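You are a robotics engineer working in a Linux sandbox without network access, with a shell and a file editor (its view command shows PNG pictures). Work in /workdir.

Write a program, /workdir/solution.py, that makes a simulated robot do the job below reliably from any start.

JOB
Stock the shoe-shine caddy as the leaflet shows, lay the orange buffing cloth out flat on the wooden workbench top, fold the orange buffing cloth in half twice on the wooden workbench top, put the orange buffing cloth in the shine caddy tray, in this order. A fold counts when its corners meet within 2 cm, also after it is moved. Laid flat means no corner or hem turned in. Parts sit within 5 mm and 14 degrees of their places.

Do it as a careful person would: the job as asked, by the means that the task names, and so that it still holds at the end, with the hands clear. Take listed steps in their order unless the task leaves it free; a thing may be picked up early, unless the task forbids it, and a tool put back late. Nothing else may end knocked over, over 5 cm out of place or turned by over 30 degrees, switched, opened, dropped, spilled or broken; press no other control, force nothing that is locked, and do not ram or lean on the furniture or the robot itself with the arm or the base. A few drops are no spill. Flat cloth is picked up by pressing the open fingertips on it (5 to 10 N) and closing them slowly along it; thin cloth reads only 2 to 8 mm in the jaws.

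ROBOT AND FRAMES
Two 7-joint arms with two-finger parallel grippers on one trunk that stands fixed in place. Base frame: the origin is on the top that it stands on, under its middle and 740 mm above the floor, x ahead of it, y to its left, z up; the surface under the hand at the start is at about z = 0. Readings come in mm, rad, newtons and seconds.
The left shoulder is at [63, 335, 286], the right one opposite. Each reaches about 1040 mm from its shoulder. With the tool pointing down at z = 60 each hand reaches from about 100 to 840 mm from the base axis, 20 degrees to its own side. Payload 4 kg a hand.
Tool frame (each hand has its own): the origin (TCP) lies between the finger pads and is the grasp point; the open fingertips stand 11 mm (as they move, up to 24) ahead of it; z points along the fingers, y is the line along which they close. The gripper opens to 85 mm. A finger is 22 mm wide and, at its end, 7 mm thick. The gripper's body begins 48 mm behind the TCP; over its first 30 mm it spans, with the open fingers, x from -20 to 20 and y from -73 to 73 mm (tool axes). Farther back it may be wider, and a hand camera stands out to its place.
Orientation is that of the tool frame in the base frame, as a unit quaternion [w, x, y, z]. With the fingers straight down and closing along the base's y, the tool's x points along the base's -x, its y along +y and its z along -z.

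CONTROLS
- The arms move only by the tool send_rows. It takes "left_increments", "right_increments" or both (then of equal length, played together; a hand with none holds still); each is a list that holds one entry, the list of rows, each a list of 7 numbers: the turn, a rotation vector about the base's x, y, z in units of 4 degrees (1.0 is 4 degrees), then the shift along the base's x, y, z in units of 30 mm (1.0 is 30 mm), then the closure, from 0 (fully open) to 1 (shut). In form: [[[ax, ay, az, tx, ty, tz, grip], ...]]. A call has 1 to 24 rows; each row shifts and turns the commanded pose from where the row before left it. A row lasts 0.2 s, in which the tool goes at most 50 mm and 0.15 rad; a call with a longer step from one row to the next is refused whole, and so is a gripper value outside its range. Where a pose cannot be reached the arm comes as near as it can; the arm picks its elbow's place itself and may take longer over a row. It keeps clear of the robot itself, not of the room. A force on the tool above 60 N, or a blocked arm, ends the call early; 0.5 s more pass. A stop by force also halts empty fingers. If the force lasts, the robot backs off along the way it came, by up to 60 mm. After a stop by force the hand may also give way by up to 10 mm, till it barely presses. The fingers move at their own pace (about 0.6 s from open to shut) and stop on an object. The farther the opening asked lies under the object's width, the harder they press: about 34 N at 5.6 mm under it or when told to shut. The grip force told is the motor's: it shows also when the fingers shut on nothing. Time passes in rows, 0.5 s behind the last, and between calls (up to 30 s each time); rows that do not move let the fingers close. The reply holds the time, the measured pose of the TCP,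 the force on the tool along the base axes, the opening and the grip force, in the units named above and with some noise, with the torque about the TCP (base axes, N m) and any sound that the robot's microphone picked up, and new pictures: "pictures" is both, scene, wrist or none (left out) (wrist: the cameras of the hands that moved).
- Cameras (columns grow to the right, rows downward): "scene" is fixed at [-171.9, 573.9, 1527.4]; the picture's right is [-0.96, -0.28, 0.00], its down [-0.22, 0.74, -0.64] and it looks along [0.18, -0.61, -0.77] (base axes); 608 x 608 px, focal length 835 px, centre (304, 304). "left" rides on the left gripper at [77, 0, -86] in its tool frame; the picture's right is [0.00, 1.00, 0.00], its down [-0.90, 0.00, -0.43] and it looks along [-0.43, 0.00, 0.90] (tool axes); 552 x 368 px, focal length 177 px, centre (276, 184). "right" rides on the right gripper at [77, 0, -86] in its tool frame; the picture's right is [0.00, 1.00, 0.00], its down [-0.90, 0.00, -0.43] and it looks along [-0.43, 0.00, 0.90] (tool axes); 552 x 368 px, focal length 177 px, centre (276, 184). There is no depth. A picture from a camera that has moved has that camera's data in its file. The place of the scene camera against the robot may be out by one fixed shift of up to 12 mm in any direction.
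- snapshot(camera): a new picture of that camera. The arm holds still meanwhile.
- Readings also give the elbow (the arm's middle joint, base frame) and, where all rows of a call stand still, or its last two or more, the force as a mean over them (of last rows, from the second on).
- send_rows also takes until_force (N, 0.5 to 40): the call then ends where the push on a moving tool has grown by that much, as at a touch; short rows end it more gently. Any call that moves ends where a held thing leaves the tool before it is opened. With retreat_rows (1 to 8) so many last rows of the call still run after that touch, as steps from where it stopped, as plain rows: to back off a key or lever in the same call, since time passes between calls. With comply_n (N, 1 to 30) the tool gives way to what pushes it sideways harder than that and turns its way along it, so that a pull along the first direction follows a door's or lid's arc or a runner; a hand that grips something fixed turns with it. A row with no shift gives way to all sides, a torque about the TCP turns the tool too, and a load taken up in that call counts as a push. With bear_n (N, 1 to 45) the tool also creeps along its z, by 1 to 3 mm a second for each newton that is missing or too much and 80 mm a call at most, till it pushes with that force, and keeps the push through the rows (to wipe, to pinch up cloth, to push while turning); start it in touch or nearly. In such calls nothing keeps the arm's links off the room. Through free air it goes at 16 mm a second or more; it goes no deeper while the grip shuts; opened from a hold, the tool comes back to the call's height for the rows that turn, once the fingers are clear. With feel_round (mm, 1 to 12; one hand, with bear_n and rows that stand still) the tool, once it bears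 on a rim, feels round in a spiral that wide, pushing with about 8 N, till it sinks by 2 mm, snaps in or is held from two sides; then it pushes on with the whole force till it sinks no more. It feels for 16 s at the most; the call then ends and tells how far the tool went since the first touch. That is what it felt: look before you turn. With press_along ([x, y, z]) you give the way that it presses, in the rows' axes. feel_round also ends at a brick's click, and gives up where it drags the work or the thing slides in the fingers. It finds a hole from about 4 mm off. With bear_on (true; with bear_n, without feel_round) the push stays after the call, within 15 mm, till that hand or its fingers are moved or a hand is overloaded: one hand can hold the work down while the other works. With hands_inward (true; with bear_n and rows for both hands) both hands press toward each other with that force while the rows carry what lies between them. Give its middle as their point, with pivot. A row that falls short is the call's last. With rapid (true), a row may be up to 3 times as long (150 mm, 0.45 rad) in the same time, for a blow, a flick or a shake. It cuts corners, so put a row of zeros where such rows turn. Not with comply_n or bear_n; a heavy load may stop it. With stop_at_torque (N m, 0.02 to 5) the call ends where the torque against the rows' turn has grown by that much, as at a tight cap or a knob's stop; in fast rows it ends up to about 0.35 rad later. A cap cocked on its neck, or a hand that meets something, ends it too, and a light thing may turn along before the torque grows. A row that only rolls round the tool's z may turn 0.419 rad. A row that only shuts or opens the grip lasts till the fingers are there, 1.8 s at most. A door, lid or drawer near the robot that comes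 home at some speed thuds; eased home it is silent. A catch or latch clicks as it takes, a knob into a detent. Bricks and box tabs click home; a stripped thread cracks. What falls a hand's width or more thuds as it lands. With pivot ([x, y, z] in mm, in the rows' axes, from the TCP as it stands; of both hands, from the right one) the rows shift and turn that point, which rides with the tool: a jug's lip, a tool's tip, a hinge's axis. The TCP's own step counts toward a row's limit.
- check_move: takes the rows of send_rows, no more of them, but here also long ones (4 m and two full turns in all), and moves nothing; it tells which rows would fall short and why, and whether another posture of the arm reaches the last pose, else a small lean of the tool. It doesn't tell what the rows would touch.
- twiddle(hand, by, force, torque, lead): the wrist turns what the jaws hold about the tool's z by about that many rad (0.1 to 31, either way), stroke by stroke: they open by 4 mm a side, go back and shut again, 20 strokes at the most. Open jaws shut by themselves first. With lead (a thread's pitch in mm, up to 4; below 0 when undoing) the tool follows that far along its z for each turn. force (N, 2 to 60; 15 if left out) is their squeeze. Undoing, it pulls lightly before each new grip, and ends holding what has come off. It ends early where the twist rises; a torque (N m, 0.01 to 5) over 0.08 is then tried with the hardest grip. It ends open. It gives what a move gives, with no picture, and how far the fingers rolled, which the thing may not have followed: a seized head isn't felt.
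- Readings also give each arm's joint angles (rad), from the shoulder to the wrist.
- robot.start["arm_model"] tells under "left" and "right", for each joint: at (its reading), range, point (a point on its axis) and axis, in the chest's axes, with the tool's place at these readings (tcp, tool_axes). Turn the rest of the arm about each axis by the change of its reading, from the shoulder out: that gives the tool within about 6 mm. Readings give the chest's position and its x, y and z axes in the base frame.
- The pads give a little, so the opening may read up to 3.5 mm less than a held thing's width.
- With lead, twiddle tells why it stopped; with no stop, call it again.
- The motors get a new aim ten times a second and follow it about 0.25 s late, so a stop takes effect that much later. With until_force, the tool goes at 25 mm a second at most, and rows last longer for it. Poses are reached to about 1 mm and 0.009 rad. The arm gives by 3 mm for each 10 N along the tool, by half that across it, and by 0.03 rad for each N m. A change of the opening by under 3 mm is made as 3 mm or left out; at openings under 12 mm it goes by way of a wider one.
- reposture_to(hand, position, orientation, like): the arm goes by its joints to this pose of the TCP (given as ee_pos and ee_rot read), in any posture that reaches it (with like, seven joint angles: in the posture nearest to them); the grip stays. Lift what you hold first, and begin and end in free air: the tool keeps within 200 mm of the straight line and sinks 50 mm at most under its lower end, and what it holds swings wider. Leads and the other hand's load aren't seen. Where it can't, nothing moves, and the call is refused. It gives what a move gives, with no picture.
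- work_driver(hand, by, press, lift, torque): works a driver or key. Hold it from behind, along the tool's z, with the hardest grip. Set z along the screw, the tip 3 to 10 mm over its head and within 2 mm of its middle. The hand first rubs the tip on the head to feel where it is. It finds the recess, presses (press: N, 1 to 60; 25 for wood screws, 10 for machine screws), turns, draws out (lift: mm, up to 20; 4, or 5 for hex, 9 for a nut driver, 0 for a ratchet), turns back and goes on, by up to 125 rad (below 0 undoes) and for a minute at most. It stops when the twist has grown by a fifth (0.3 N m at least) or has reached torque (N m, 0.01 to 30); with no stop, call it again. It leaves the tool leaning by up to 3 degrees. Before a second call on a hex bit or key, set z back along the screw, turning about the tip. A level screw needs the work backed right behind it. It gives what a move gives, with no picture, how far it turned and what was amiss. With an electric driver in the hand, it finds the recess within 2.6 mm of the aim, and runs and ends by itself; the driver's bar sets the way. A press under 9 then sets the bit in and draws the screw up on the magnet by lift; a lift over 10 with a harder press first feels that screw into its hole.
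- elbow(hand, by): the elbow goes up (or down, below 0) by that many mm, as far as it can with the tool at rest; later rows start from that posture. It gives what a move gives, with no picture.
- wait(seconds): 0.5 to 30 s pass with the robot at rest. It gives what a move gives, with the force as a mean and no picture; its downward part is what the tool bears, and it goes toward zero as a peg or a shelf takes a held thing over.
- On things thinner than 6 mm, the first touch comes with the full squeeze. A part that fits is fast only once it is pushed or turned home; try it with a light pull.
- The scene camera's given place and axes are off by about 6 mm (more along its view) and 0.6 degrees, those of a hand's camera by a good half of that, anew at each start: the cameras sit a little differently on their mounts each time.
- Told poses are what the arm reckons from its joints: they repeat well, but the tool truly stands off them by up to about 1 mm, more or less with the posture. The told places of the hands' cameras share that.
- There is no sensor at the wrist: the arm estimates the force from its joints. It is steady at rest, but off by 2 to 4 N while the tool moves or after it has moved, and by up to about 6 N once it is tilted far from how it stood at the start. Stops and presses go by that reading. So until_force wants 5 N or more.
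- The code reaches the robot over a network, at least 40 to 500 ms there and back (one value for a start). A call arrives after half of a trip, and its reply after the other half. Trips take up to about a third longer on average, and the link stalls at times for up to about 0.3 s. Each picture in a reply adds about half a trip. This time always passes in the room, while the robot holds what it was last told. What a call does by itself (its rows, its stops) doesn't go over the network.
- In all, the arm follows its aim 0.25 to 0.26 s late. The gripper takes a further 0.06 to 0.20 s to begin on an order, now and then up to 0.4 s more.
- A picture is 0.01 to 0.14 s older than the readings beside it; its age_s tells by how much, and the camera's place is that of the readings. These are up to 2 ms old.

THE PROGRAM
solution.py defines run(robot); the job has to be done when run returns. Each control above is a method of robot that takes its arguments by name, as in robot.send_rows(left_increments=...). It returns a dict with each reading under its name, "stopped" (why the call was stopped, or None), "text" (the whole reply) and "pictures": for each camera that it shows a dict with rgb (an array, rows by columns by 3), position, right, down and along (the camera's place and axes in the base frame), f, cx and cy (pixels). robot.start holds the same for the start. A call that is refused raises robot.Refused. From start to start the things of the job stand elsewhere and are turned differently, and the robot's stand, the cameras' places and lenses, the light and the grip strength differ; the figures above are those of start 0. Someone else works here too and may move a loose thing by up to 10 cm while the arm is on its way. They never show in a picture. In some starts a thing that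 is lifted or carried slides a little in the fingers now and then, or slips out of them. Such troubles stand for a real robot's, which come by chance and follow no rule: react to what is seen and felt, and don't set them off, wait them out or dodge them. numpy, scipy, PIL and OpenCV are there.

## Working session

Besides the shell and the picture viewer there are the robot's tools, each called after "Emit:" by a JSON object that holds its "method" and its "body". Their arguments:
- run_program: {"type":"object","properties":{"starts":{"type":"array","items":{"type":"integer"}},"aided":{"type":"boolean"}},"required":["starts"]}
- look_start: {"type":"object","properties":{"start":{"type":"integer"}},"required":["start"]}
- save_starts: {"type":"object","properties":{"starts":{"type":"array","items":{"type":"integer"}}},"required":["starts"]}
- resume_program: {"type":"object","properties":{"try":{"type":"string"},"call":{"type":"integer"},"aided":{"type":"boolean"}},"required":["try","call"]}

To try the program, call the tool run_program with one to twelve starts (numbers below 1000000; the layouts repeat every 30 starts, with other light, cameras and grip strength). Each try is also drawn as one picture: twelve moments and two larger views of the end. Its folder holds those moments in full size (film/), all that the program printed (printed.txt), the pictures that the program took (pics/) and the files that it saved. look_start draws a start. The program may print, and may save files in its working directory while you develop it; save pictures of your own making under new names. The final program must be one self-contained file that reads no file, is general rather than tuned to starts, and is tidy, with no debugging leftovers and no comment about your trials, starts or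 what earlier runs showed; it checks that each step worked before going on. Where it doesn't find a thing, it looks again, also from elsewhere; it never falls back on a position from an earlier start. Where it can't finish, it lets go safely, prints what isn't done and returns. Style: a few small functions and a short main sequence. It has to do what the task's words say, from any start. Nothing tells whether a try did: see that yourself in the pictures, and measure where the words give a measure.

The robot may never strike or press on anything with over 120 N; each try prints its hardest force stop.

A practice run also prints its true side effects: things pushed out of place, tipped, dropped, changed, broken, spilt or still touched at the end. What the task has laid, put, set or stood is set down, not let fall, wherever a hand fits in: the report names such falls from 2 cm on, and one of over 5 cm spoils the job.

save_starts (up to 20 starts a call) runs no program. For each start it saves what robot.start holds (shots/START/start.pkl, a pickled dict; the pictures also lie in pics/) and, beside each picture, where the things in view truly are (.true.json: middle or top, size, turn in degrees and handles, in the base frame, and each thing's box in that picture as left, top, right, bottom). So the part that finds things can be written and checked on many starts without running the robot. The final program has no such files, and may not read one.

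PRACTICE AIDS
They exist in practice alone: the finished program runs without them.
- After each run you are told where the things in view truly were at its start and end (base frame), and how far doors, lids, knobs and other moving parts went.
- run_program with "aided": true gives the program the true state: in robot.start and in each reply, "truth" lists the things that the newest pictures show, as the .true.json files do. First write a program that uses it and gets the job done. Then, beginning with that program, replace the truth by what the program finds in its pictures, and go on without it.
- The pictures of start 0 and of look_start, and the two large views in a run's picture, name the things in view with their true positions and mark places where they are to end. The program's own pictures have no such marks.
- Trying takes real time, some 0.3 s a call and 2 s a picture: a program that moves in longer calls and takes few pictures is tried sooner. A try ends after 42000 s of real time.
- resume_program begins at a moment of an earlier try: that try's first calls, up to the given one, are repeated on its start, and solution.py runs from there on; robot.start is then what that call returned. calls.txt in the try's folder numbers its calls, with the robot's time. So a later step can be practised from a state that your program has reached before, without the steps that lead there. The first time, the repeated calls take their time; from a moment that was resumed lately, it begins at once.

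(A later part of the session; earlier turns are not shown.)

```bash
cd /workdir; cat dev/p3_find.py dev/p4b_leaflet.py dev/x_leaf.py dev/x_spy.py
```

```text
# ---------------------------------------------------------------- the bench, the caddy and the leaflet

ANY = (-9, 9)
COLOURS = {  # ranges of the four tones, counted from those of the bench's wood
    'wood': [(-0.07, 0.08), (-0.1, 0.13), ANY, ANY],
    'brown': [(-0.08, 0.22), ANY, ANY, (0.08, 9)],
    'orange': [(0.14, 9), (-0.17, 9), ANY, ANY],
    'red': [(0.28, 9), (-9, -0.1), ANY, ANY],
    'black': [(-9, -0.04), ANY, (-9, -0.45), ANY],
    'grey': [(-9, -0.13), (-9, -0.18), ANY, ANY],
    'white': [(-0.3, -0.11), (-0.45, -0.21), (-0.3, 9), ANY],
    'blue': [(-9, -0.3), (-9, -0.45), (-9, -0.35), ANY],
}
WELLS = np.array([[-74, -110.4, 18.7], [-10.5, -110.4, 18.7], [44, -110.4, 18.7], [87, -110.4, 18.7]])
WELL_RADII, BLOCK_TOP, RIM = (27.9, 27.9, 18.9, 10.9), 28.0, 44.0
LEAFLET = np.array([[-210, -96, 0], [210, -96, 0], [210, 57, 265], [-210, 57, 265]])


class Plan:
    """The bench seen from above, as a grid."""

    def __init__(self, cell, corner, size):
        self.cell, self.corner = cell, np.array(corner[:2], float)
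        rows, columns = np.mgrid[:int(size[1] / cell), :int(size[0] / cell)]
        self.points = self.place(np.stack([columns, rows], -1))

    def place(self, pixels):
        xy = self.corner + np.asarray(pixels, float) * self.cell
        return np.concatenate([xy, np.full_like(xy[..., :1], 3.0)], -1)

    def at(self, grid, points):
        return sample(grid.astype(np.float32, copy=False), (points[..., :2] - self.corner) / self.cell)


PLAN = Plan(2.0, (-150, -1150), (1120, 1650))


def wood_tone(views):
    pixels = np.concatenate([view.tones[view.free > 0] for view in views])
    red, yellow = pixels[:, 0], pixels[:, 1]
    return np.median(pixels[(red > 0.1) & (red < 0.4) & (yellow > 0.28) & (yellow > 1.35 * red)], axis=0)


def coloured(view, wood, *names):
    """For each pixel, from 0 to 1, how well it has one of these colours."""
    tone, ranges = view.tones - wood, np.array([COLOURS[name] for name in names], np.float32)
    inside = np.max([np.minimum(tone - bounds[:, 0], bounds[:, 1] - tone).min(-1) for bounds in ranges], axis=0)
    return np.clip(0.5 + inside / 0.06, 0, 1) * view.free


def pooled(views, images, points, least=1):
    """The images' mean value at each point, over the views that see it."""
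    return sum(view.at(image, points) for view, image in zip(views, images)) / np.maximum(
        sum(view.at(view.free, points) for view in views), least)


def largest_patch(mask):
    labels, count = ndimage.label(mask)
    return labels == 1 + np.bincount(labels.ravel())[1:].argmax() if count else mask


def caddy_edges():
    rims = [circle(at_height(well, BLOCK_TOP), radius, int(radius) + 10) for well, radius in zip(WELLS, WELL_RADII)]
    walls = [line([-105, -146, BLOCK_TOP], [105, -146, BLOCK_TOP], 20), line([-100, 146, RIM], [100, 146, RIM], 12)]
    walls += [line([-100, v, RIM], [100, v, RIM], 16) for v in (-74.7, -67.7)]
    walls += [line([u, -62, RIM], [u, 135, RIM], 14) for u in (-112, -105, 105, 112)]
    walls += [line([u, -140, BLOCK_TOP], [u, -80, BLOCK_TOP], 8) for u in (-112, 112)]
    return np.concatenate(rims + walls + [circle(well, 19.8, 30) for well in WELLS[:2]])


def finger_edges(view):
    y, z = view.gap / 2, tip_ahead(view.gap)
    ends = [((11, y + 1, z), (11, y + 6, z), 8), ((9, y, z), (-9, y, z), 12), ((-11, y, z - 2), (-11, y, z - 33), 20),
            ((11, y + 7, z - 1), (11, y + 7, z - 6), 5)]
    edges = [line(np.multiply(a, [1, side, 1]), np.multiply(b, [1, side, 1]), count) for a, b, count in ends for side in (-1, 1)]
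    return placed(np.concatenate(edges), view.rot, view.pos)


def fit_frame(frame, edges, views, spread, reaches, shown=lambda view, points: True):
    """Shifts and turns a thing on the bench till its edges fit the views."""
    def outline(x):
        moved = Frame(*x)
        return [view.drawn(placed(edges, moved.axes, moved.origin), mask) for view, mask in zip(views, masks)]

    masks = [shown(view, frame.world(edges[:, 0])) for view in views]
    x, quality = fit_edges(outline, [*frame.origin[:2], frame.yaw], [spread, spread, spread / 150],
                           [view.edges for view in views], reaches)
    return Frame(*x), quality


def find_caddy(views, wood):
    brown = pooled(views, [coloured(view, wood, 'brown') for view in views], PLAN.points + UP * 30)
    patch = largest_patch(cv2.blur((cv2.blur(brown, (9, 9)) > 0.5).astype(np.float32), (25, 25)) > 0.55)
    if not 0.6 < patch.sum() * PLAN.cell ** 2 / (224 * 292) < 1.5:
        return None
    a, b, c, _ = cv2.boxPoints(cv2.minAreaRect(PLAN.points[patch][:, :2].astype(np.float32)))
    yaw = bearing(min(a - b, c - b, key=np.linalg.norm))
    caddy, quality = max((fit_frame(Frame(*(a + c) / 2, yaw + flip), caddy_edges(), views, 10, (6, 5, 4, 3, 2, 2))
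                          for flip in (0, np.pi)), key=lambda fit: fit[1])
    return caddy if quality > 0.25 else None


def find_leaflet(views, wood):
    """Seeks the leaflet's foot, a white edge of its length with bare wood before and beside it."""
    white, bare = (pooled(views, [coloured(view, wood, name) for view in views], PLAN.points) for name in ('white', 'wood'))
    border = PLAN.points[::2, ::2][np.minimum(cv2.blur(white, (7, 7)), cv2.blur(bare, (7, 7)))[::2, ::2] > 0.25]
    if len(border) == 0:
        return None
    along = np.linspace(-200, 200, 15)
    inside = np.array([(x, 8, 0) for x in along])
    outside = np.array([(x, -10, 0) for x in along] + [(x, y, 0) for x in (-228, 228) for y in (-5, 0, 5, 10)])
    yaws = np.radians(np.arange(0, 360, 2))
    scores = np.array([PLAN.at(white, border[:, None] + inside @ axes.T).mean(1)
                       + PLAN.at(bare, border[:, None] + outside @ axes.T).mean(1) for axes in turn(times(yaws, UP))])
    k, cell = np.unravel_index(scores.argmax(), scores.shape)
    rough = Frame(*(border[cell] + 96 * heading(yaws[k] + np.pi / 2))[:2], yaws[k])
    edges = np.concatenate([line(LEAFLET[k - 1], LEAFLET[k], 30) for k in range(4)])
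    return fit_frame(rough, edges, views, 10, (8, 8, 6, 6, 4, 3, 2, 2))[0] if scores.max() > 1.3 else None


def calibrate(views, caddy):
    """Finds the camera's true mount from the open fingers and from the caddy as seen from several sides."""
    first, edges = views[0], caddy_edges()
    fingers = finger_edges(first)
    lit = edge_image(np.max([view.picture['rgb'] for view in views], axis=0))

    def fingers_drawn(x):
        first.remount(np.r_[x, 0, 0, 0][:6])
        return [(first.drawn(fingers)[0], np.ones(len(fingers)))]

    def all_drawn(x):
        for view in views:
            view.remount(x[:6])
        moved = Frame(*x[6:])
        return [view.drawn(placed(edges, moved.axes, moved.origin)) for view in views] + fingers_drawn(x[:6])

    shifted = max((fit_edges(fingers_drawn, guess, [5, 5, 5], [lit], (6, 4, 3, 2, 2))
                   for guess in product((-4, 4), (-4, 4), (0,))), key=lambda fit: fit[1])[0]
    x, quality = fit_edges(all_drawn, [*shifted, 0, 0, 0, *caddy.origin[:2], caddy.yaw], [3, 3, 3, 0.008, 0.008, 0.008, 6, 6, 0.03],
                           [view.edges for view in views] + [lit], (7, 5, 4, 3, 3, 2, 2, 1.5))
    all_drawn(x)
    return x[:6], Frame(*x[6:]), quality


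def depth_in(cells):
    """How far each cell of the plan lies inside these cells; below zero outside them."""
    return (ndimage.distance_transform_edt(cells) - ndimage.distance_transform_edt(~cells)).astype(np.float32) * PLAN.cell


class Heap:
    """Something soft that lies on the bench, known by the cells that it covers. It narrows toward its top."""

    def __init__(self, cells):
        self.nearness = 999 + depth_in(cells)

    def distance(self, points):
        narrower = np.interp(points[..., 2], [35, 45, 150], [-18, 0, 60])
        return np.maximum(999 - PLAN.at(self.nearness, points) + narrower, points[..., 2] - 150)


class Bench:
    """What stands on the bench, as solids to keep clear of and as a map of the free wood."""

    def __init__(self, hands, views, wood, caddy, leaflet):
        def box(u, v, top):
            return Solid(caddy.world([np.mean(u), np.mean(v), 0]), [np.ptp(u) / 2, np.ptp(v) / 2, top], caddy.axes)

        bare = np.max([view.at(coloured(view, wood, 'wood'), PLAN.points) for view in views], axis=0) > 0.6
        bare = largest_patch(ndimage.binary_opening(bare, iterations=4))
        blue = pooled(views, [coloured(view, wood, 'blue') for view in views], PLAN.points) > 0.3
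        (start, near, _), (end, wall, _) = np.percentile(caddy.local(PLAN.points[bare]), [0.05, 99.95], axis=0)
        start = min(start, caddy.local(hands[0].shoulder)[0] - 45)
        self.wood, self.caddy, self.top = wood, caddy, box((start, end), (near, wall), 9).distance(PLAN.points) < 0
        self.fixed = robot_solids(hands) + [
            Heap(largest_patch(ndimage.binary_opening(blue & self.top & ~bare, iterations=3))),
            box((-2000, 2000), (wall, 2000), 2000), box((min(end, 530) + 20, 2000), (-2000, 2000), 2000),
            box((-2000, 2000), (-2000, near - 230), 2000), box((-2000, start - 45), (wall - 300, 2000), 2000),
            box((-120, 230), (-155, 155), 12), box((-112, 112), (-146, -70), BLOCK_TOP),
            box((-112, 112), (-74.7, -67.7), RIM), box((-112, 112), (139, 146), RIM),
            box((-112, -105), (-74, 146), RIM), box((105, 112), (-74, 146), RIM)]
        self.middle = caddy.world([-330, 240, 0])
        self.furnish(leaflet, [])

    def part(self, kind):
        return next((part for part in self.parts if part.kind is kind), None)

    def others(self, kind):
        return [part for part in self.parts if part.kind is not kind]

    def furnish(self, leaflet, parts):
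        self.leaflet, self.parts = leaflet, parts
        plate = Solid(leaflet.world(LEAFLET.mean(0)), [210, 3, 153], leaflet.axes @ turn([-np.pi / 6, 0, 0]))
        self.standing = self.fixed + [plate]
        self.solids = self.standing + [part.solid() for part in parts]
        filled = [Solid(leaflet.origin, [210, 96, 10], leaflet.axes)] + self.solids
        free = self.top & (np.min([solid.distance(PLAN.points) for solid in filled], axis=0) > 0)
        self.headroom = np.min([solid.distance(PLAN.points + 60 * UP) for solid in self.solids], axis=0).astype(np.float32)
        self.clear = depth_in(free)


# ---------------------------------------------------------------- the parts

class Kind:
    """A part that is round about its axis.

    Its profile and the rings that show on it are (height, radius) pairs; so is its mark, a patch of these colours.
    A flat part is known by the light ring printed on its lid, a long one by its outline.
    """

    def __init__(self, name, well, profile, rings, mark, colours, grip):
        self.name, self.well, self.rings, self.mark, self.colours, self.grip = name, well, rings, mark, colours, grip
        self.heights, self.radii = np.array(profile, float).T
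        self.length, self.width = self.heights[-1], 2 * self.radii.max()
        self.flat = self.length < self.width

    def radius(self, height):
        return np.interp(height, self.heights, self.radii, -1, -1)


TIN = [(0, 27), (24, 27)], [(24, 21.6)], (24, 25)
KINDS = [
    Kind('black tin', WELLS[0], *TIN, ('black', 'grey'), 17),
    Kind('tan tin', WELLS[1], *TIN, ('orange',), 17),
    Kind('bottle', WELLS[2], [(0, 18), (46, 18), (55, 12), (71, 12)], [(0, 18), (56, 12), (71, 12)], (65, 13), ('red',), 36),
    Kind('dauber', WELLS[3], [(0, 10), (38, 8.3), (55, 9.5), (62, 14), (69, 14), (70, 12.5), (86, 13.5)], [(0, 10), (70, 13), (86, 13.3)],
         (80, 13), ('black',), 65),
]


class Part:
    """A part where it is: the middle of its foot, and its axis."""

    def __init__(self, kind, foot, axis):
        self.kind, self.foot, self.axis = kind, np.array(foot, float), unit(axis)
        across = unit(np.cross(UP if abs(self.axis[2]) < 0.8 else [0, 1, 0], self.axis))
        self.axes = np.array([across, np.cross(self.axis, across), self.axis]).T

    def at(self, height):
        return self.foot + times(height, self.axis)

    def placed(self, pos, rot):
        return Part(self.kind, pos + rot @ self.foot, rot @ self.axis)

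    def solid(self):
        return Solid(self.at(self.kind.length / 2), [self.kind.width / 2, 0, self.kind.length / 2], self.axes)

    def hides(self, points, eye):
        steps = points[:, None] + np.array([1.5, 3, 6, 10, 15, 22, 30, 40, 55, 70])[:, None] * unit(eye - points)[:, None]
        x, y, height = np.moveaxis((steps - self.foot) @ self.axes, -1, 0)
        return (np.hypot(x, y) < self.kind.radius(height) - 0.3).any(1)

    def edges(self, eye):
        """The rings and the two sides that make up the part's outline as seen from the eye."""
        kind, (x, y, _) = self.kind, (eye - self.foot) @ self.axes
        edges = [circle(UP * height, radius, 3 * int(radius)) for height, radius in kind.rings]
        heights = np.arange(2, kind.length - 1, 2.5)
        for side in () if kind.flat else (-1, 1):
            out = heading(np.arctan2(y, x) + side * arccos(kind.radius(heights) / np.hypot(x, y)))
            below, above = (times(kind.radius(heights + step), out) + times(heights + step, UP) for step in (-0.5, 0.5))
            edges.append(np.stack([(below + above) / 2, unit(above - below)], 1))
        return placed(np.concatenate(edges), self.axes, self.foot)


def in_caddy(caddy, points):
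    return (abs(caddy.local(points)[..., :2]) < [112, 146]).all(-1)


def fit_part(part, views, caddy, spread, reaches, axes=np.eye(3)):
    """Shifts and turns a part, by about the spread along and about the axes, till it fits the views."""
    def moved(x, points, ways):
        rot = turn(axes @ x[3:])
        return (points - middle) @ rot.T + middle + axes @ x[:3], ways @ rot.T

    def outline(x):
        return [view.drawn(np.stack(moved(x, edges[:, 0], edges[:, 1]), 1), shown) for view, edges, shown in models]

    for some in (reaches[:-2], reaches[-2:]):
        middle, models = part.at(part.kind.length / 2), []
        for view in views:
            edges = part.edges(view.eye)
            sunk = in_caddy(caddy, edges[:, 0]) & (edges[:, 0, 2] < BLOCK_TOP + 1)
            models.append((view, edges, ~part.hides(edges[:, 0], view.eye) & ~sunk))
        x, quality = fit_edges(outline, np.zeros(6), spread, [view.lines if part.kind.flat else view.edges for view in views], some)
        part = Part(part.kind, *moved(x, part.foot, part.axis))
    return part, quality


def marks_of(kind, views, bench, near):
    """The likeliest places of a part's mark: a round patch of its colour at the same place in all views.

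    The wells, whose floors are coloured too, are searched only from near by.
    """
    middle, reach = (np.mean([view.pos for view in views], axis=0), 390) if near is None else (near, 150)
    plan, (height, radius) = Plan(3.0, np.subtract(middle, reach), (2 * reach, 2 * reach)), kind.mark
    images = [coloured(view, bench.wood, *kind.colours) for view in views]
    for view, image in zip(views, images):
        if ((bench.leaflet.world(LEAFLET) - view.eye) @ view.axes[2]).min() > 0:
            cv2.fillConvexPoly(image, view.project(bench.leaflet.world(LEAFLET)).round().astype(np.int32), 0)
    distance = np.hypot(*np.mgrid[-16:17, -16:17]) * plan.cell
    disc, ring = distance < radius, abs(distance - radius - 10) < 5
    kernel = (disc / disc.sum() - ring / ring.sum()).astype(np.float32)
    inside, levels = in_caddy(bench.caddy, plan.points), np.arange(18, height + 32, 6)
    open_to = (PLAN.at(bench.top, plan.points) > 0.5) & ~(inside & (bench.caddy.local(plan.points)[..., 1] < -65) & (near is None))
    scores = np.array([cv2.filter2D(pooled(views, images, plan.points + UP * (z - 3), 2), -1, kernel)
                       * open_to * ~(inside & (z < 36)) for z in levels])
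    peaks = np.argwhere((scores == ndimage.maximum_filter(scores, (7, 9, 9))) & (scores > 0.15))
    peaks = sorted(peaks, key=lambda peak: -scores[tuple(peak)])[:5]
    return [(at_height(plan.points[row, column], levels[level]), scores[level, row, column]) for level, row, column in peaks]


def find_part(kind, views, bench, others, near=None):
    """Tries each likely mark with the part standing and lying, and keeps what fits best in outline and colour."""
    height, found = kind.mark[0], []
    for mark, score in marks_of(kind, views, bench, near):
        if any(other.solid().distance(mark) < 6 for other in others):
            continue
        around = heading(np.arange(16) * np.pi / 8)
        axes = [UP, *(unit(UP + 0.35 * around[::3]) if kind.flat else around if mark[2] < 55 else [])]
        rough = [fit_part(Part(kind, mark - height * axis, axis), views, bench.caddy, [3, 3, 5, 0.1, 0.1, 0.1], (4, 4, 3, 2))
                 for axis in axes]
        for part, _ in sorted(rough, key=lambda fit: -fit[1])[:3]:
            part, quality = fit_part(part, views, bench.caddy, [4, 4, 5, 0.25, 0.25, 0.25], (4, 3, 2, 2, 1.5))
            if part.at([0, kind.length])[:, 2].min() > -6:
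                found.append((quality * score ** 0.5, part))
    merit, part = max(found, key=lambda fit: fit[0], default=(0, None))
    return part if merit > (0.22 if near is None else 0.38) else None


# ---------------------------------------------------------------- making room

def look_for_leaflet(hand, bench, guess):
    """Brings the leaflet's place up to date."""
    views = []
    for u in (-190, 90, -330, 200):
        point = guess.world([u, -110, 400])
        views.append(look_from(hand, point, guess.yaw - np.pi / 2, bench.fixed, high=True))
        leaflet = len(views) > 1 and find_leaflet(views, bench.wood)
        if leaflet:
            note('leaflet', leaflet, guess, views)
            return bench.furnish(leaflet, bench.parts)
    raise Unfinished('the leaflet is not to be seen')


def slides_of(hand, start, goal, solids):
    """For each way to set the fingertips on an end of the leaflet's foot, the places and poses that the arm can follow."""
    states = np.linspace([*start.origin[:2], start.yaw], [*goal.origin[:2], start.yaw + wrapped(goal.yaw - start.yaw)], 31)
    for end, yaw in ((-1, 0), (1, np.pi)):
        rot = pointing(yaw, 0.4)
        pos = [end * 195, 40, 6] - tip_ahead(64) * rot[:, 2]
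        steps = [(place, (place.world(pos), place.axes @ rot)) for place in (Frame(*state) for state in states)]
        yield list(takewhile(lambda step: hand.room(*step[1], 64, solids) > 6, steps))


def slide_leaflet(hands, bench, goal, within):
    """Slides the leaflet by its foot to the goal, in as many goes as that takes."""
    hand, place, idle = hands[1], bench.leaflet, [hands[0].at_rest()]
    stand_by(hands[0])
    for _ in range(6):
        look_for_leaflet(hand, bench, place)
        if np.linalg.norm(bench.leaflet.world(LEAFLET) - goal.world(LEAFLET), axis=1).max() < within:
            return
        for steps in sorted(filter(None, slides_of(hand, bench.leaflet, goal, bench.fixed + idle)), key=len, reverse=True):
            (pos, rot), hand.opening = steps[0][1], 64
            if travel(hand, (pos + rot @ [12, 0, -100], rot), bench.solids + idle, high=True) and can_move({hand: (pos, rot)}, {hand: steps[-1][1]}):
                break
        else:
            break
        if move({hand: (pos + 4 * UP, rot)}, step=12) and grip([hand], 64, rows=5, bear_n=22, press_along=[0, 0, -1]):
            place, (end, turned) = steps[-1]
            move({hand: (at_height(end, hand.pos[2]), turned)}, step=16, bear_n=22, press_along=[0, 0, -1])
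        move({hand: (hand.pos + 15 * UP, hand.rot)}, {hand: (hand.pos + hand.rot @ [12, 0, -100], hand.rot)}, step=12)
    raise Unfinished('the leaflet cannot be slid to its place')

def note(tag, x, *more):
    t = SPY[0].T['caddy leaflet']; f = lambda F: (*r0(F.origin[:2]), r1(np.degrees(wrapped(F.yaw))))
    log(tag, round(SPY[0].t), 'seen', f(x), 'expected', f(more[0]), 'true', t['centre'], t['yaw'], t['tilt'])
    DATA.append(dict(tag=tag, T=dict(SPY[0].T), views=[(v.picture, v.pos, v.rot, v.gap) for v in more[1]]))
def run(robot):
    spy = Spy(robot); hands = [Hand(spy, s) for s in ('left', 'right')]; bench = None
    try:
        bench = survey(hands); home = bench.leaflet
        slide_leaflet(hands, bench, Frame(*bench.caddy.world([190, 350, 0])[:2], bench.caddy.yaw), 70)
        slide_leaflet(hands, bench, home, 25)
    except Exception:
        import traceback; log(traceback.format_exc()[-400:])
    if bench: pickle.dump((DATA, hands[1].mount, bench.wood, [*bench.caddy.origin[:2], bench.caddy.yaw]), open('data.pkl', 'wb'))


# ---- dev only: truth bookkeeping, logging
import pickle, sys
LOG = open('log.txt', 'w', buffering=1); CALLS = open('moves.txt', 'w', buffering=1); SPY = []; DATA = []; LIMIT = [1300]
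def log(*a): print(*a, file=LOG); print('#', *a, file=CALLS)
def r0(x): return np.round(np.asarray(x, float)).astype(int).tolist()
def r1(x): return np.round(np.asarray(x, float), 1).tolist()
class Spy:
    def __init__(s, robot):
        s.r = robot; s.start = robot.start; s.Refused = robot.Refused; s.T = {}; s.t = 0; s.n = 0; s.note(robot.start); SPY.append(s)
    def note(s, rep):
        for t in rep.get('truth') or []: s.T[t['name']] = t
        s.t = rep.get('time_s', s.t); s.last = rep
        for l in rep['text'].split('\n'):
            if l and not l.startswith(('time_s', 'left_', 'right_', 'chest', 'taken', 'left joints', 'right joints', 'stops so far', 'hardest press')) and 'changed by as much' not in l and 'every row' not in l:
                log('  !', s.t, l.replace('out of reach, approached as far as the arm can', 'short')[:170])
        return rep
    def __getattr__(s, name):
        def call(**k):
            try: rep = s.note(getattr(s.r, name)(**k))
            except s.Refused as e: log('  ! refused', name, str(e)[:150]); raise
            if s.t > LIMIT[0]: LIMIT[0] = 1e9; raise Unfinished('dev time limit')
            s.n += 1; f = sys._getframe(1); who = []
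            while f and len(who) < 2:
                if f.f_code.co_name not in ('send', 'move', 'grip', 'shift', '<listcomp>', '<genexpr>'): who.append(f.f_code.co_name)
                f = f.f_back
            hs = [h for h in ('left', 'right') if (h + '_increments' in k or k.get('hand') == h) and h + '_ee_pos' in rep]
            print(s.n, s.t, '<'.join(who), name[:4], {a: b for a, b in k.items() if np.isscalar(b) and a != 'hand'} or '', 'STOP' if rep.get('stopped') else '',
                  *[f"{h[0]}{r1(rep[h + '_ee_pos'])} F{r0(rep[h + '_contact_force'])} g{rep[h + '_finger_gap']} q{r1(rep[h + '_joint angles'])}" for h in hs], file=CALLS)
            return rep
        return call
TRUE = dict(zip([k.name for k in KINDS], ('black polish tin', 'tan polish tin', 'leather cream bottle', 'polish dauber')))
def part_error(p):
    if p is None: return None
    t = SPY[0].T.get(TRUE[p.kind.name]); c = p.at(p.kind.length / 2); tilt = round(float(np.degrees(arccos(p.axis[2]))))
    return (p.kind.name[:3], r1(c - t['centre']), tilt, t['tilt']) if t else (p.kind.name[:3], r0(c), tilt)
def note_stock(tag, *a):
    spy = SPY[0]
    if tag in ('parts', 'close', 'near', 'held'):
        log(tag, round(spy.t), *[part_error(p) for p in a[0]], r1(np.multiply(a[2:], 100)) or '')
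        DATA.append(dict(tag=tag, t=spy.t, parts=[p and (p.kind.name, p.foot, p.axis) for p in a[0]], T=dict(spy.T), views=[(v.picture, v.pos, v.rot, v.gap) for v in a[1]]))
    elif tag == 'plan': log(' plan', round(spy.t), r0(np.degrees(a[0][:2])), a[0][2], 'take z', r1(a[1][1][:, 2]), 'give z', r1(a[2][1][:, 2]), 'y', r1(a[2][1][:, 1]), 'high', r0(a[3][0][0][2]))
    else: log(' ', tag, round(spy.t), r1(a[0]))
```

```bash
cd /workdir; cat dev/p4_stock.py dev/x_stock.py
```

```text
# ---------------------------------------------------------------- stocking the caddy

SLAB = Solid([0, 0, -500], [3000, 3000, 500])
SHY = 2.5  # a part is planned to stand so far over what it is set on
SPINS = np.radians(np.arange(0, 360, 10))


def survey(hands):
    """Looks the bench over, finds what stands on it and calibrates the right hand's camera."""
    hand, solids, views = hands[1], robot_solids(hands), []
    move({hand: hand.eased(at_height(hand.pos, 400), hand.rot, solids)[:2] for hand in hands})
    stand_by(hands[0])
    for x, y, yaw in ((300, -620, 1.6), (300, -250, 3.1), (230, -100, 3.1), (480, -420, 2.4), (150, -700, 2.2), (330, 0, 3.8)):
        views.append(look_from(hand, np.array([x, y, 430.0]), yaw, solids, high=True))
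        wood = wood_tone(views)
        caddy, leaflet = (find(views, wood) if len(views) > 2 else None for find in (find_caddy, find_leaflet))
        if caddy and leaflet:
            break
    else:
        raise Unfinished('the caddy and the leaflet are not both to be seen')
    solids = Bench(hands, views, wood, caddy, leaflet).solids
    near = [look_from(hand, caddy.world(place), caddy.yaw + turned, solids, high=turned > 4)
            for place, turned in (((30, -70, 190), 4.5), ((60, -110, 160), 3.1), ((20, -130, 180), 1.8), ((170, -20, 260), 3.1))]
    hand.mount, caddy, quality = calibrate(near, caddy)
    if quality < 0.3:
        raise Unfinished('the wells of the caddy are not to be made out')
    for view in views:
        view.remount(hand.mount)
    return Bench(hands, views, wood, caddy, find_leaflet(views, wood) or leaflet)


def note_parts(bench, views, near=None):
    """Brings the places of the loose parts up to date from these views. Returns the parts that are seen."""
    placed, found = [part for part in bench.parts if seated(part, bench.caddy)], []
    for kind in KINDS:
        if kind not in [part.kind for part in placed]:
            found += filter(None, [find_part(kind, views, bench, placed + found, near)])
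    note('close' if near is not None else 'parts', found, views)
    bench.furnish(bench.leaflet, found + [part for part in bench.parts if part.kind not in [new.kind for new in found]])
    return found


def find_parts(hand, bench):
    """Looks over the bench round the caddy till the places of all parts are known."""
    for place in ((190, 0), (60, 20), (330, 60), (200, 200), (-180, 120)):
        if len(bench.parts) < len(KINDS):
            note_parts(bench, [look_from(hand, bench.caddy.world([*np.add(place, (u, v)), 320]), bench.caddy.yaw + np.pi - v / 300,
                                         bench.solids, high=v > 0) for u, v in ((0, 70), (-70, -15), (0, -100))])


def locate(hand, bench, kind):
    """The part as it is seen from two sides close by, and the two views."""
    for turns in ((1.2, -1.2), (0.9, -0.6), (1.6, -1.5)):
        find_parts(hand, bench)
        middle = (bench.part(kind) or Part(kind, bench.caddy.world(kind.well), UP)).at(kind.mark[0])
        views = [look_from(hand, at_height(middle, 165), bearing(hand.shoulder - middle) + turned, bench.solids, turned > 0)
                 for turned in turns]
        bench.furnish(bench.leaflet, bench.others(kind))
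        note_parts(bench, views, middle)
        if bench.part(kind):
            return bench.part(kind), views
    raise Unfinished(f'the {kind.name} is not to be seen')


def seated(part, caddy):
    off = part.foot - caddy.world(part.kind.well)
    return np.hypot(*off[:2]) < 3.5 and abs(off[2]) < 5 and part.axis[2] > np.cos(0.17)


def grasp_on(part, spin, pitch, depth):
    """The pose that holds a part so far in from the fingertips, pitched against its axis and spun about it."""
    rot = part.axes @ pointing(spin, pitch)
    return part.at(part.kind.grip) - (tip_ahead(part.kind.width) - depth) * rot[..., 2], rot


def best_spins(hand, pos, rot, gaps, back, solids, least):
    """The indices and the merits of the best of these poses, which have to leave room also so far back."""
    room = np.min([hand.room(pos + share * back, rot, gap, solids) for gap in gaps for share in (0, 0.2, 1)], axis=0)
    merit = 30 * np.log(np.clip(room, 0.1, 4 * least) / least) + np.minimum(hand.posture(pos, rot)[2], 25) - 30 * arccos(-rot[:, 2, 2])
    return [(k, merit[k]) for k in np.argsort(-merit) if room[k] > least][:8]


def transfers_for(hand, part, goal, solids, opening):
    """The ways to take a part to its goal, best first, as (grasp, pose over the goal)."""
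    kind, found = part.kind, []
    pitches = np.radians(range(-30, 31, 6) if kind.flat else range(-90, 91, 15))
    for pitch, depth in product(pitches, (7, 4.5, 2) if kind.flat else (16, 10, 5)):
        take, give = (grasp_on(place, SPINS, pitch, depth) for place in (part, goal))
        takes = best_spins(hand, *take, (kind.width, opening), -70 * take[1][..., 2], solids, 2.5)
        gives = best_spins(hand, *give, (kind.width + 5,), 60 * UP, solids, 1.0) if takes else []
        twists = [hand.posture(*poses)[1][:, 6] for poses in (take, give)]
        found += [(a + b + 3 * min(depth, 12) - 15 * abs(pitch) - 8 * abs(twists[0][i] - twists[1][j]),
                   (SPINS[i], pitch, depth), (give[0][j], give[1][j])) for (i, a), (j, b) in product(takes, gives)]
    return [transfer[1:] for transfer in sorted(found, key=lambda transfer: -transfer[0])]


def carry_way(hand, part, take, give, solids):
    """The lowest way on which the hand and the part in it clear everything, or None."""
    held = (part.at(np.linspace(12, part.kind.length - 12, 3)) - take[0]) @ take[1]
    for up in (45, 75, 110, 150, 200):
        way = [(at_height(pos, max(take[0][2], give[0][2]) + up), rot) for pos, rot in (take, give)]
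        pos, rot = poses_along(hand, way)
        if min(hand.room(pos, rot, part.kind.width, solids).min(),
               clearance(held @ rot.transpose(0, 2, 1) + pos[:, None], part.kind.width / 2, solids).min()) > 8:
            return way + [(give[0] + 32 * UP, give[1])]
    return None


def reach_for(hand, part, goals, solids):
    """Takes the open hand before the part, so that the arm can bring it to one of the goals. Returns the plan."""
    for goal, opening in product(goals, part.kind.width + np.array([28, 10])):
        tried = 0
        for grasp, give in transfers_for(hand, part, goal, solids, opening)[:60]:
            take = grasp_on(part, *grasp)
            way = tried < 4 and carry_way(hand, part, take, give, solids)
            if way:
                tried, hand.opening = tried + 1, opening
                if (travel(hand, (take[0] - 70 * take[1][:, 2], take[1]), solids + [part.solid()], high=tried > 1)
                        and can_move(*[{hand: pose} for pose in [take] + way + [give]])):
                    note('plan', grasp, take, give, way)
                    return grasp, way, goal
    return None


def pick_up(hand, bench, part, views, grasp):
    """Looks once more and takes the part. Returns it as it sits in the tool's frame, or None."""
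    view, spread = hand.look(), [2, 2, 3, 0.08, 0.08, 0.08]
    alone, quality = fit_part(part, [view], bench.caddy, spread, (6, 4, 3, 2))
    seen = fit_part(part, views + [view], bench.caddy, spread, (5, 4, 3, 2, 2))[0]
    note('near', [alone, seen], [view], quality)
    if quality < 0.35:
        return None
    rot = turn(np.cross(part.axis, seen.axis)) @ hand.rot
    pos = seen.at(seen.kind.grip) - (tip_ahead(seen.kind.width) - grasp[2]) * rot[:, 2]
    if move({hand: (pos - 45 * rot[:, 2], rot)}, step=20) and move({hand: (pos, rot)}, step=5, until_force=10):
        grip([hand], 0)
        if abs(hand.gap - part.kind.width + 2) < 5:
            held = seen.placed(-hand.rot.T @ hand.pos, hand.rot.T)
            return Part(held.kind, held.foot * [1, 0, 1], held.axis * [1, 0, 1])
    return None


def seat(hand, bench, held, goal):
    """Sees how the part sits in the fingers, and lowers it to its goal, feeling for the well if it meets the rim."""
    view, expected = hand.look(), held.placed(hand.pos, hand.rot)
    fits = [fit_part(Part(held.kind, expected.foot - slid * UP, expected.axis), [view], bench.caddy,
                     [3, 0.3, 3, 0.01, 0.08, 0.01], (9, 6, 4, 3, 2, 2), hand.rot) for slid in (0, 5, 10)]
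    part, quality = max(fits, key=lambda fit: fit[1])
    note('held', [expected, part], [view], quality)
    part = part if quality > max(0.3, 0.15 + fit_part(expected, [view], bench.caddy, [1e-3] * 6, (2, 2, 2))[1]) else expected
    righted = turn(np.cross(part.axis, goal.axis))
    pos, rot = goal.foot - SHY * UP + righted @ (hand.pos - part.foot), righted @ hand.rot
    if not move({hand: (pos + 18 * UP, rot)}, step=10):
        return
    move({hand: (pos - UP, rot)}, step=2, until_force=6)
    note('down', hand.pos - pos)
    if hand.pos[2] > pos[2] + 6 and hand.gap > 10:
        grip([hand], 0, rows=2, bear_n=7, feel_round=4, press_along=[0, 0, -1])
        note('felt', hand.pos - pos)


def lay_bys(hand, bench, goal, solids):
    """Free places behind the caddy where a part can be put down and from which it can be taken to its goal."""
    kind, places = goal.kind, []
    for (u, z), v in product(((172, 12), (300, 0)), (-100, 0, 100)):
        for axis in [UP] if kind.flat else heading(bench.caddy.yaw + np.radians([120, 180, 240])):
            middle = bench.caddy.world([u, v, z + SHY + min(kind.width, kind.length) / 2])
            place = Part(kind, middle - kind.length / 2 * axis, axis)
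            if all(part.solid().distance(middle) > 65 for part in bench.parts):
                places.append((len(transfers_for(hand, place, goal, solids, kind.width + 28)), place))
    return [place for count, place in sorted(places, key=lambda place: -place[0])[:4] if count]


def stock(hand, bench, kind):
    """Puts a part in its well, by way of another place if need be, and goes on till it is seen to sit there."""
    well = Part(kind, bench.caddy.world(kind.well) + SHY * UP, UP)
    for _ in range(8):
        part, views = locate(hand, bench, kind)
        if seated(part, bench.caddy):
            return
        others = bench.others(kind)
        solids = [SLAB] + bench.standing + [other.solid() for other in others]
        plan = reach_for(hand, part, [well], solids) or reach_for(hand, part, lay_bys(hand, bench, well, solids), solids)
        if not plan:
            raise Unfinished(f'the hand cannot get at the {kind.name}')
        grasp, way, goal = plan
        held = pick_up(hand, bench, part, views, grasp)
        if held and move(*[{hand: pose} for pose in way], step=25):
            seat(hand, bench, held, goal)
            bench.furnish(bench.leaflet, others + [goal])
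        grip([hand], max(hand.opening, kind.width + 5), rows=3)
        shift([hand], 70 * UP, step=12)
    raise Unfinished(f'the {kind.name} does not sit in its well')
note = note_stock
def run(robot):
    spy = Spy(robot); hands = [Hand(spy, s) for s in ('left', 'right')]; bench = None
    try:
        bench = survey(hands); T = spy.T
        e = lambda F, t: (r1(F.origin[:2] - t['centre'][:2]), r1(np.degrees(wrapped(F.yaw - np.radians(t['yaw'])))))
        if T: log('survey', spy.t, e(bench.caddy, T['wooden shine caddy']), e(bench.leaflet, T['caddy leaflet']), r1(hands[1].mount[:3]))
        for kind in KINDS: stock(hands[1], bench, kind)
        log('done', spy.t)
    except Exception:
        import traceback; log(traceback.format_exc()[-500:])
    if bench: pickle.dump((DATA, hands[1].mount, bench.wood, [*bench.caddy.origin[:2], bench.caddy.yaw]), open('data.pkl', 'wb'))
```

```bash
cd /workdir; sed -n 1,330p dev/p5_cloth.py
```

```text
# ---------------------------------------------------------------- seeing the cloth

SHORT, LONG = 294.0, 315.0
CLOTH = (SHORT * LONG) ** 0.5
FOLD_BIAS, FOLD_LINE, DRAG1, DRAG2 = 4.0, SHORT, 40, 50


def cloth_outline(view, bench):
    """The largest orange patch on the bench, as evenly spaced points that run anticlockwise round it."""
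    orange = cv2.GaussianBlur(view.at((view.tones[..., 0] - bench.wood[0]) * view.free, PLAN.points), (0, 0), 0.6) > 0.15
    mask = largest_patch(ndimage.binary_opening(orange & (bench.clear > -25), iterations=2))
    if mask.sum() * PLAN.cell ** 2 < 0.05 * CLOTH ** 2:
        return None
    contour = max(cv2.findContours(mask.astype(np.uint8), cv2.RETR_EXTERNAL, cv2.CHAIN_APPROX_NONE)[0], key=len)
    ring = PLAN.place(ndimage.gaussian_filter1d(contour[:, 0].astype(float), 1.0, axis=0, mode='wrap'))
    run = np.r_[0, np.cumsum(np.linalg.norm(np.roll(ring, -1, 0) - ring, axis=1))]
    even = np.arange(0, run[-1], 2.0)
    ring = np.stack([np.interp(even, run[:-1], ring[:, k], period=run[-1]) for k in range(3)], 1)
    return ring if area_of(ring) > 0 else ring[::-1]


def area_of(ring):
    return np.cross(ring, np.roll(ring, -1, 0))[:, 2].sum() / 2


def tips_of(ring):
    """The outline's points that stick out: where each is, its inward bearing and how like a corner it is."""
    def opening(near, far):
        ahead, behind = np.roll(ring, -far, 0) - np.roll(ring, -near, 0), np.roll(ring, far, 0) - np.roll(ring, near, 0)
        return np.arctan2(np.cross(ahead, behind)[:, 2], (ahead * behind).sum(1)) % (2 * np.pi), ahead

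    sharp = opening(0, 12)[0]
    (short, ahead), (long, _) = opening(4, 16), opening(4, 36)
    picks = np.flatnonzero((sharp == ndimage.minimum_filter1d(sharp, 21, mode='wrap')) & (sharp < 2.6))
    likeness = np.exp(-((short - np.pi / 2) / 0.45) ** 2) * (0.5 + 0.5 * np.exp(-((long - np.pi / 2) / 0.3) ** 2))
    return [(ring[k], bearing(ahead[k]) + short[k] / 2, likeness[k] + 0.3 * (np.pi - sharp[k])) for k in picks]


def side_of(ring, a, b, reach):
    """The straight line, as a point and a direction, that the outline follows from near a to near b."""
    way = unit(b - a)
    share, off = (ring - a) @ way / np.linalg.norm(b - a), (ring - a) @ np.cross(UP, way)
    near = ring[(abs(off) < reach) & (abs(share - 0.5) < 0.42)]
    if len(near) < 15:
        return a, way
    return near.mean(0), np.linalg.svd(near - near.mean(0), full_matrices=False)[2][0]


class Sheet:
    """The cloth's outline, with the four-sided figure that fits it and how far the two differ."""

    def __init__(self, ring):
        corners = np.array([at_height(p, 3) for p in cv2.boxPoints(cv2.minAreaRect(ring[:, :2].astype(np.float32)))])
        corners = corners if area_of(corners) > 0 else corners[::-1]
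        for reach in (30, 14, 8):
            sides = [side_of(ring, corners[k - 1], corners[k], reach) for k in range(4)]
            corners = np.array([p + d * np.cross(q - p, e)[2] / (np.cross(d, e)[2] + 1e-9)
                                for (p, d), (q, e) in zip(sides, sides[1:] + sides[:1])])
        edges = np.roll(corners, -1, 0) - corners
        self.ring, self.corners, self.middle = ring, corners, ring.mean(0)
        self.share, self.sides = area_of(ring) / CLOTH ** 2, np.linalg.norm(edges, axis=1)
        self.blunt = np.linalg.norm(ring - corners[:, None], axis=-1).min(1)
        off = abs(np.cross(unit(edges), ring[:, None] - corners)[..., 2])
        self.ragged = np.array([off[off.argmin(1) == k, k].max(initial=0) for k in range(4)])
        self.lacking = min(np.tile([SHORT, LONG], 2) - self.sides, np.tile([LONG, SHORT], 2) - self.sides, key=np.linalg.norm)

    def is_whole(self, lacking):
        """Whether the outline is that of the whole cloth, with no side shorter by more than that."""
        return self.lacking.max() < lacking and self.lacking.min() > -15 and max(*self.blunt, *self.ragged) < 5 + lacking / 4

    def side(self, k):
        return self.corners[[k, (k + 1) % 4]]

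    def hems(self):
        """The sides that look like a whole hem between two corners."""
        return [self.side(k) for k in range(4) if SHORT - 30 < self.sides[k] < LONG + 12 and self.ragged[k] < 12
                and max(self.blunt[k], self.blunt[(k + 1) % 4]) < 10]

    def edge(self, way):
        """The two ends of the side that faces that way."""
        return self.side(((self.corners + np.roll(self.corners, -1, 0)) @ way).argmax())


def find_cloth(hands, bench, guess):
    """Looks down on the cloth from over its middle."""
    left, right = hands
    stand_by(left)
    others = [bench.middle + [0, y, 0] for y in (0, -200, 200)]
    for _ in range(6):
        point = at_height(guess, 440)
        swing(right, *right.eased(point, pointing(bearing(point - right.shoulder) + np.pi), bench.solids)[:2])
        ring = cloth_outline(right.look(), bench)
        if ring is not None and np.linalg.norm((ring.mean(0) - point)[:2]) < 60:
            return Sheet(ring)
        if ring is None and not others:
            break
        guess = others.pop(0) if ring is None else ring.mean(0)
    raise Unfinished('the cloth is not to be seen')


# ---------------------------------------------------------------- carrying the cloth

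class Pinch:
    """A place to pinch: the point, the bearing of the ridge into the cloth and the opening to start from.

    Slant is the angle between the ridge and the cloth's trail when it is laid; leeway lists other turns that will do.
    If a way is given, one finger stays on the point and the other comes up to it along that way.
    """

    def __init__(self, edge, inward, inset, gap, slant=np.pi / 2, leeway=(), way=0 * UP):
        self.point = at_height(edge, 1) + inset * heading(inward)
        self.inward, self.gap, self.slant, self.turns, self.slide = inward, gap, slant, np.r_[0, leeway], way * gap / 2


class Carry:
    """A way to move the cloth: each hand's poses, from over its pinch, through the pinch, along its track."""

    def __init__(self, merit, *holds):
        self.merit, self.gap = merit, holds[0][1].gap
        self.poses = {hand: (pos, rot) for hand, _, pos, rot in holds}
        self.slides = np.array([pinch.slide @ rot[1, :, 1] for _, pinch, _, rot in holds])
        self.lane, self.slack, self.worth = None, 0, 0

    def at(self, k, up=0.0):
        return {hand: (pos[k] + UP * up, rot[k]) for hand, (pos, rot) in self.poses.items()}

    def rest(self, first):
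        return [self.at(k) for k in range(first, len(next(iter(self.poses.values()))[0]))]

    def widen(self, by, first):
        (a, _), (b, _) = self.poses.values()
        step = unit((a - b)[first:] * [1, 1, 0]) * by / 2
        a[first:] += step
        b[first:] -= step


def pinch_poses(hand, pinch, yaws, solids):
    """For each yaw, the best pose in which the fingertips stand on the cloth, and its merit."""
    pitches = np.array([0, 0.2, -0.2, 0.4, -0.4, 0.6, -0.6])
    rot = pointing(yaws[:, None], pitches)
    pos = pinch.point - tip_ahead(pinch.gap) * rot[..., 2] + times(11 * abs(np.sin(pitches)) + 1, UP)
    room = np.min([hand.room(pos + UP * up - pinch.slide, rot, pinch.gap, solids) for up in (0, 80)], axis=0)
    merit = np.where(room > 6, np.minimum(room, 25) - 50 * abs(pitches), -np.inf)
    best = np.arange(len(yaws)), merit.argmax(1)
    return pos[best], rot[best], merit[best]


def holds_for(hand, pinch, track, solids, other=None):
    """A hand's best ways to pinch and then to follow a track (points, turns of the cloth there).

    Other is the pinch and the track of the other hand, to which this one leaves room.
    """
    turns = np.tile(pinch.turns, 2)
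    yaws = pinch.inward + turns + np.repeat([0, np.pi], len(pinch.turns))
    beside = [Solid(other[0].point + UP * 230, [60, 0, 170])] if other else []
    pos, rot, merit = pinch_poses(hand, pinch, yaws, solids + beside)
    kept = merit > -np.inf
    yaws, pos, rot, merit = yaws[kept], pos[kept], rot[kept], (merit - 25 * abs(turns))[kept]
    if not kept.any():
        return pos, rot, merit
    points, others = (np.r_[[at_height(job[0].point, HOVER)], job[1][0]] for job in ((pinch, track), other or (pinch, track)))
    beside = [Solid(others[:, None, None] + UP * 230, [60, 0, 170])] if other else []
    way = hand.eased(points, pointing(yaws[:, None] + np.r_[0, track[1]]), solids + beside, tip_ahead(0), 20)
    pos, rot, room = np.insert(way[0], 1, pos, axis=1), np.insert(way[1], 1, rot, axis=1), way[2].min(1)
    unwinds = abs(np.diff(hand.posture(pos, rot)[1][..., 6])).max(1) > np.pi
    leaning = np.arccos(-rot[..., 2, 2].clip(-1, 1))
    merit = np.where((room > 5) & ~unwinds, merit + np.minimum(room, 25) - 20 * (leaning.mean(1) + leaning[:, -1]), -np.inf)
    best = [k for k in np.argsort(-merit)[:4] if merit[k] > -np.inf]
    return pos[best], rot[best], merit[best]


def carries_for(hands, pinches, tracks, solids):
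    """The ways in which one hand for each pinch can take it along its track."""
    jobs, found, gap = list(zip(pinches, tracks)), [], pinches[0].gap
    if len(jobs) == 1:
        return [Carry(merit, (hand, pinches[0], pos, rot)) for hand in hands for pos, rot, merit in zip(
            *holds_for(hand, *jobs[0], solids + [other.at_rest() for other in hands if other is not hand]))]
    for first, second in (hands, hands[::-1]):
        if unit(first.shoulder - second.shoulder) @ unit(tracks[0][0][-1] - tracks[1][0][-1]) < -0.3:
            continue
        a = holds_for(first, *jobs[0], solids, jobs[1])
        b = holds_for(second, *jobs[1], solids, jobs[0]) if len(a[2]) else a
        if len(b[2]):
            room = apart(first.balls(a[0][:, None], a[1][:, None], gap), second.balls(b[0], b[1], gap)).min(-1)
            merit = a[2][:, None] + b[2] + 0.6 * np.minimum(room, 70)
            i, j = np.unravel_index(np.where(room > 15, merit, -np.inf).argmax(), merit.shape)
            if room[i, j] > 15:
                found.append(Carry(merit[i, j], (first, pinches[0], a[0][i], a[1][i]), (second, pinches[1], b[0][j], b[1][j])))
    return found


def touches_for(hands, pinches, solids):
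    return carries_for(hands, pinches, [(pinch.point[None] + 60 * UP, [0]) for pinch in pinches], solids)


def ease_of(hands, choices, solids):
    """The merit of the best of these choices of pinches."""
    return max([carry.merit for pinches in choices for carry in touches_for(hands, pinches, solids)], default=-np.inf)


def lanes_on(bench, length, width):
    """Places to lay cloth, as (merit, frame): it is drawn in along the frame's x and its held edge ends at the origin."""
    sheet = np.array([(x, y, 0) for x in np.linspace(-length, 0, 9) for y in np.linspace(-width / 2, width / 2, 9)])
    centres = PLAN.points[::5, ::5].reshape(-1, 3)
    away = np.linalg.norm(centres - bench.middle, axis=1)
    centres, away = (values[(away < 260) & (PLAN.at(bench.clear, centres) > 60)] for values in (centres, away))
    found = []
    for yaw in np.arange(24) * np.pi / 12:
        ends = centres + length / 2 * heading(yaw)
        room, run_up = (PLAN.at(bench.clear, ends[:, None] + sheet @ turn(UP * yaw).T - back * heading(yaw)).min(1)
                        for back in (0, 70))
        merit = 1.5 * np.minimum(room, 30) + 0.3 * np.clip(run_up, -70, 10) - 0.05 * away
        for _ in range(5):
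            best = merit.argmax()
            if room[best] > 0:
                found.append((merit[best], Frame(*ends[best, :2], yaw)))
            merit[np.linalg.norm(ends - ends[best], axis=1) < 45] = -1e3
    return found


def trailing(hang, drag=0):
    """The way, in a lane's frame, that lays hanging cloth out flat. Its hem touches down at a glancing angle."""
    path = [[-hang - 70, 0, hang + 18], [-hang - 15, 0, hang - 15], [-0.5 * hang - 15, 0, 0.45 * hang], [-25, 0, 22]]
    return np.r_[np.subtract(path, [drag, 0, 0]), [[0, 0, 7]]]


def tracks_to(lane, pinches, laying, span):
    """How the pinches, the left one first, lift the cloth and lay it in the lane; and how far it swings."""
    laying, left, right = lane.world(laying), pinches[0].point, pinches[-1].point
    middle, over, high = at_height((left + right) / 2, 0), at_height(laying[0], 0), UP * (laying[0, 2] + 10)
    centres = np.r_[[middle + 40 * UP, middle + high, (middle + over) / 2 + high], laying]
    shares, tracks = np.interp(np.arange(len(centres)), [1, 3], [0, 1]), []
    widths = np.interp(np.arange(len(centres)), [0, 2], [np.linalg.norm(left - right), span])
    swung = wrapped(lane.yaw + np.pi / 2 - bearing(left - right)) if len(pinches) == 2 else 0
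    for side, pinch in zip((1, -1), pinches):
        turned = swung + wrapped(lane.yaw + np.pi + side * pinch.slant - pinch.inward - swung)
        across = heading(lane.yaw + np.pi / 2 + (shares - 1) * swung)
        tracks.append((centres + side * times(widths / 2, across), shares * turned))
    return tracks, swung


def carries_to(lanes, hands, pinches, laying, span, bench):
    """The ways to lay the cloth in these lanes. Those on which the hanging cloth would brush something count less."""
    found = []
    for (merit, lane), order in product(lanes, [pinches, pinches[::-1]][:len(pinches)]):
        tracks, swung = tracks_to(lane, order, laying, span)
        twist = sum(max(0, abs(turns[-1] - swung) - 0.8) for _, turns in tracks) * (len(tracks) - 1)
        swept = np.linspace(tracks[0][0][1:], tracks[-1][0][1:], 7)
        brushing = max(0, 45 - PLAN.at(bench.headroom, np.linspace(swept[:, :-1], swept[:, 1:], 5)).min())
        if abs(swung) < 1.9:
            for carry in carries_for(hands, order, tracks, bench.solids):
                carry.merit, carry.lane = carry.merit + merit - 8 * abs(swung) - 15 * twist - brushing, lane
                found.append(carry)
    return found


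def get_ready(hands, carries):
    """Takes the hands over the pinches of the best carry that the arms can follow, and returns it."""
    for carry in sorted(carries, key=lambda carry: -carry.merit)[:5]:
        stand_by(hands[hands[0] in carry.poses])
        if all(swing(hand, *carry.at(0)[hand]) for hand in hands if hand in carry.poses) and can_move(*carry.rest(1)):
            return carry
        for hand in hands[::-1]:
            stand_by(hand)
    return None


def holds_cloth(hand):
    return hand.opening == 0 and 0.6 < hand.gap < 25


def press_on(carry):
    """Sets the open fingertips on the cloth. Returns whether they got there."""
    for hand in carry.poses:
        hand.opening = carry.gap
    over, near = ({hand: (pos - slide * rot[:, 1], rot) for (hand, (pos, rot)), slide in zip(carry.at(1, up).items(), carry.slides)}
                  for up in (80, 5))
    return move(over) and move(near, step=20) and grip(list(carry.poses), carry.gap, rows=4, bear_n=8)


def pinch_up(carry):
    """Presses the open fingertips on the cloth, shuts them and lifts a little."""
    if press_on(carry):
        grip(list(carry.poses), 0, int(carry.gap / 6), carry.slides, bear_n=8)
        move(carry.at(1, up=15), step=10)


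def let_go(carry, solids, smoothing):
    """Opens the fingers and goes up. To smooth, they open with their tips on the cloth, which undoes the pinch."""
    hands = list(carry.poses)
    if smoothing:
        grip(hands, 0, rows=4, bear_n=6)
        grip(hands, carry.gap, 7, -carry.slides, bear_n=6)
    else:
        grip(hands, 36, rows=3)
    shift(hands, UP * 40, step=10)
    move({hand: hand.eased(at_height(hand.pos, HOVER), hand.rot, solids, gap=hand.opening)[:2] for hand in hands})


def tauten(carry, slack):
    """Draws the hands apart till the cloth between them is straight, and widens the rest of the carry to match."""
    a, b = carry.poses
    way, before = unit((a.pos - b.pos) * [1, 1, 0]), a.force - b.force
    move({a: (a.pos + way * slack / 2, a.rot), b: (b.pos - way * slack / 2, b.rot)}, step=2.5, until_force=7)
    pull = max(0.0, (before - a.force + b.force) @ way / 2)
    carry.widen((a.pos - b.pos - carry.at(5)[a][0] + carry.at(5)[b][0]) @ way - 0.6 * pull, 5)


def lay_down(carry, solids, smoothing=False):
    """From the pinch on: lifts the cloth, lets it come to rest, lays it and lets go. Returns whether it stayed in hand."""
    hands = list(carry.poses)
    done = all(holds_cloth(hand) for hand in hands) and move(*carry.rest(2)[:4], step=24)
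    if done and carry.slack:
        tauten(carry, carry.slack)
    done = done and move(carry.at(5)) and grip(hands, 0, rows=5)
    note('hang', carry)
    done = done and move(carry.at(6), step=12) and move(*carry.rest(7), step=18)
    if not done and any(holds_cloth(hand) and hand.pos[2] > 70 for hand in hands):
        move(carry.rest(2)[-2], carry.rest(2)[-1], step=24)
    let_go(carry, solids, smoothing and done)
    return done


# ---------------------------------------------------------------- spreading, folding and putting away

def fold_line(corners, way):
    """The pinches at the two ends of the line along which a flat cloth is folded, to be laid along that way."""
    k = ((corners + np.roll(corners, -1, 0)) @ way).argmax()
```

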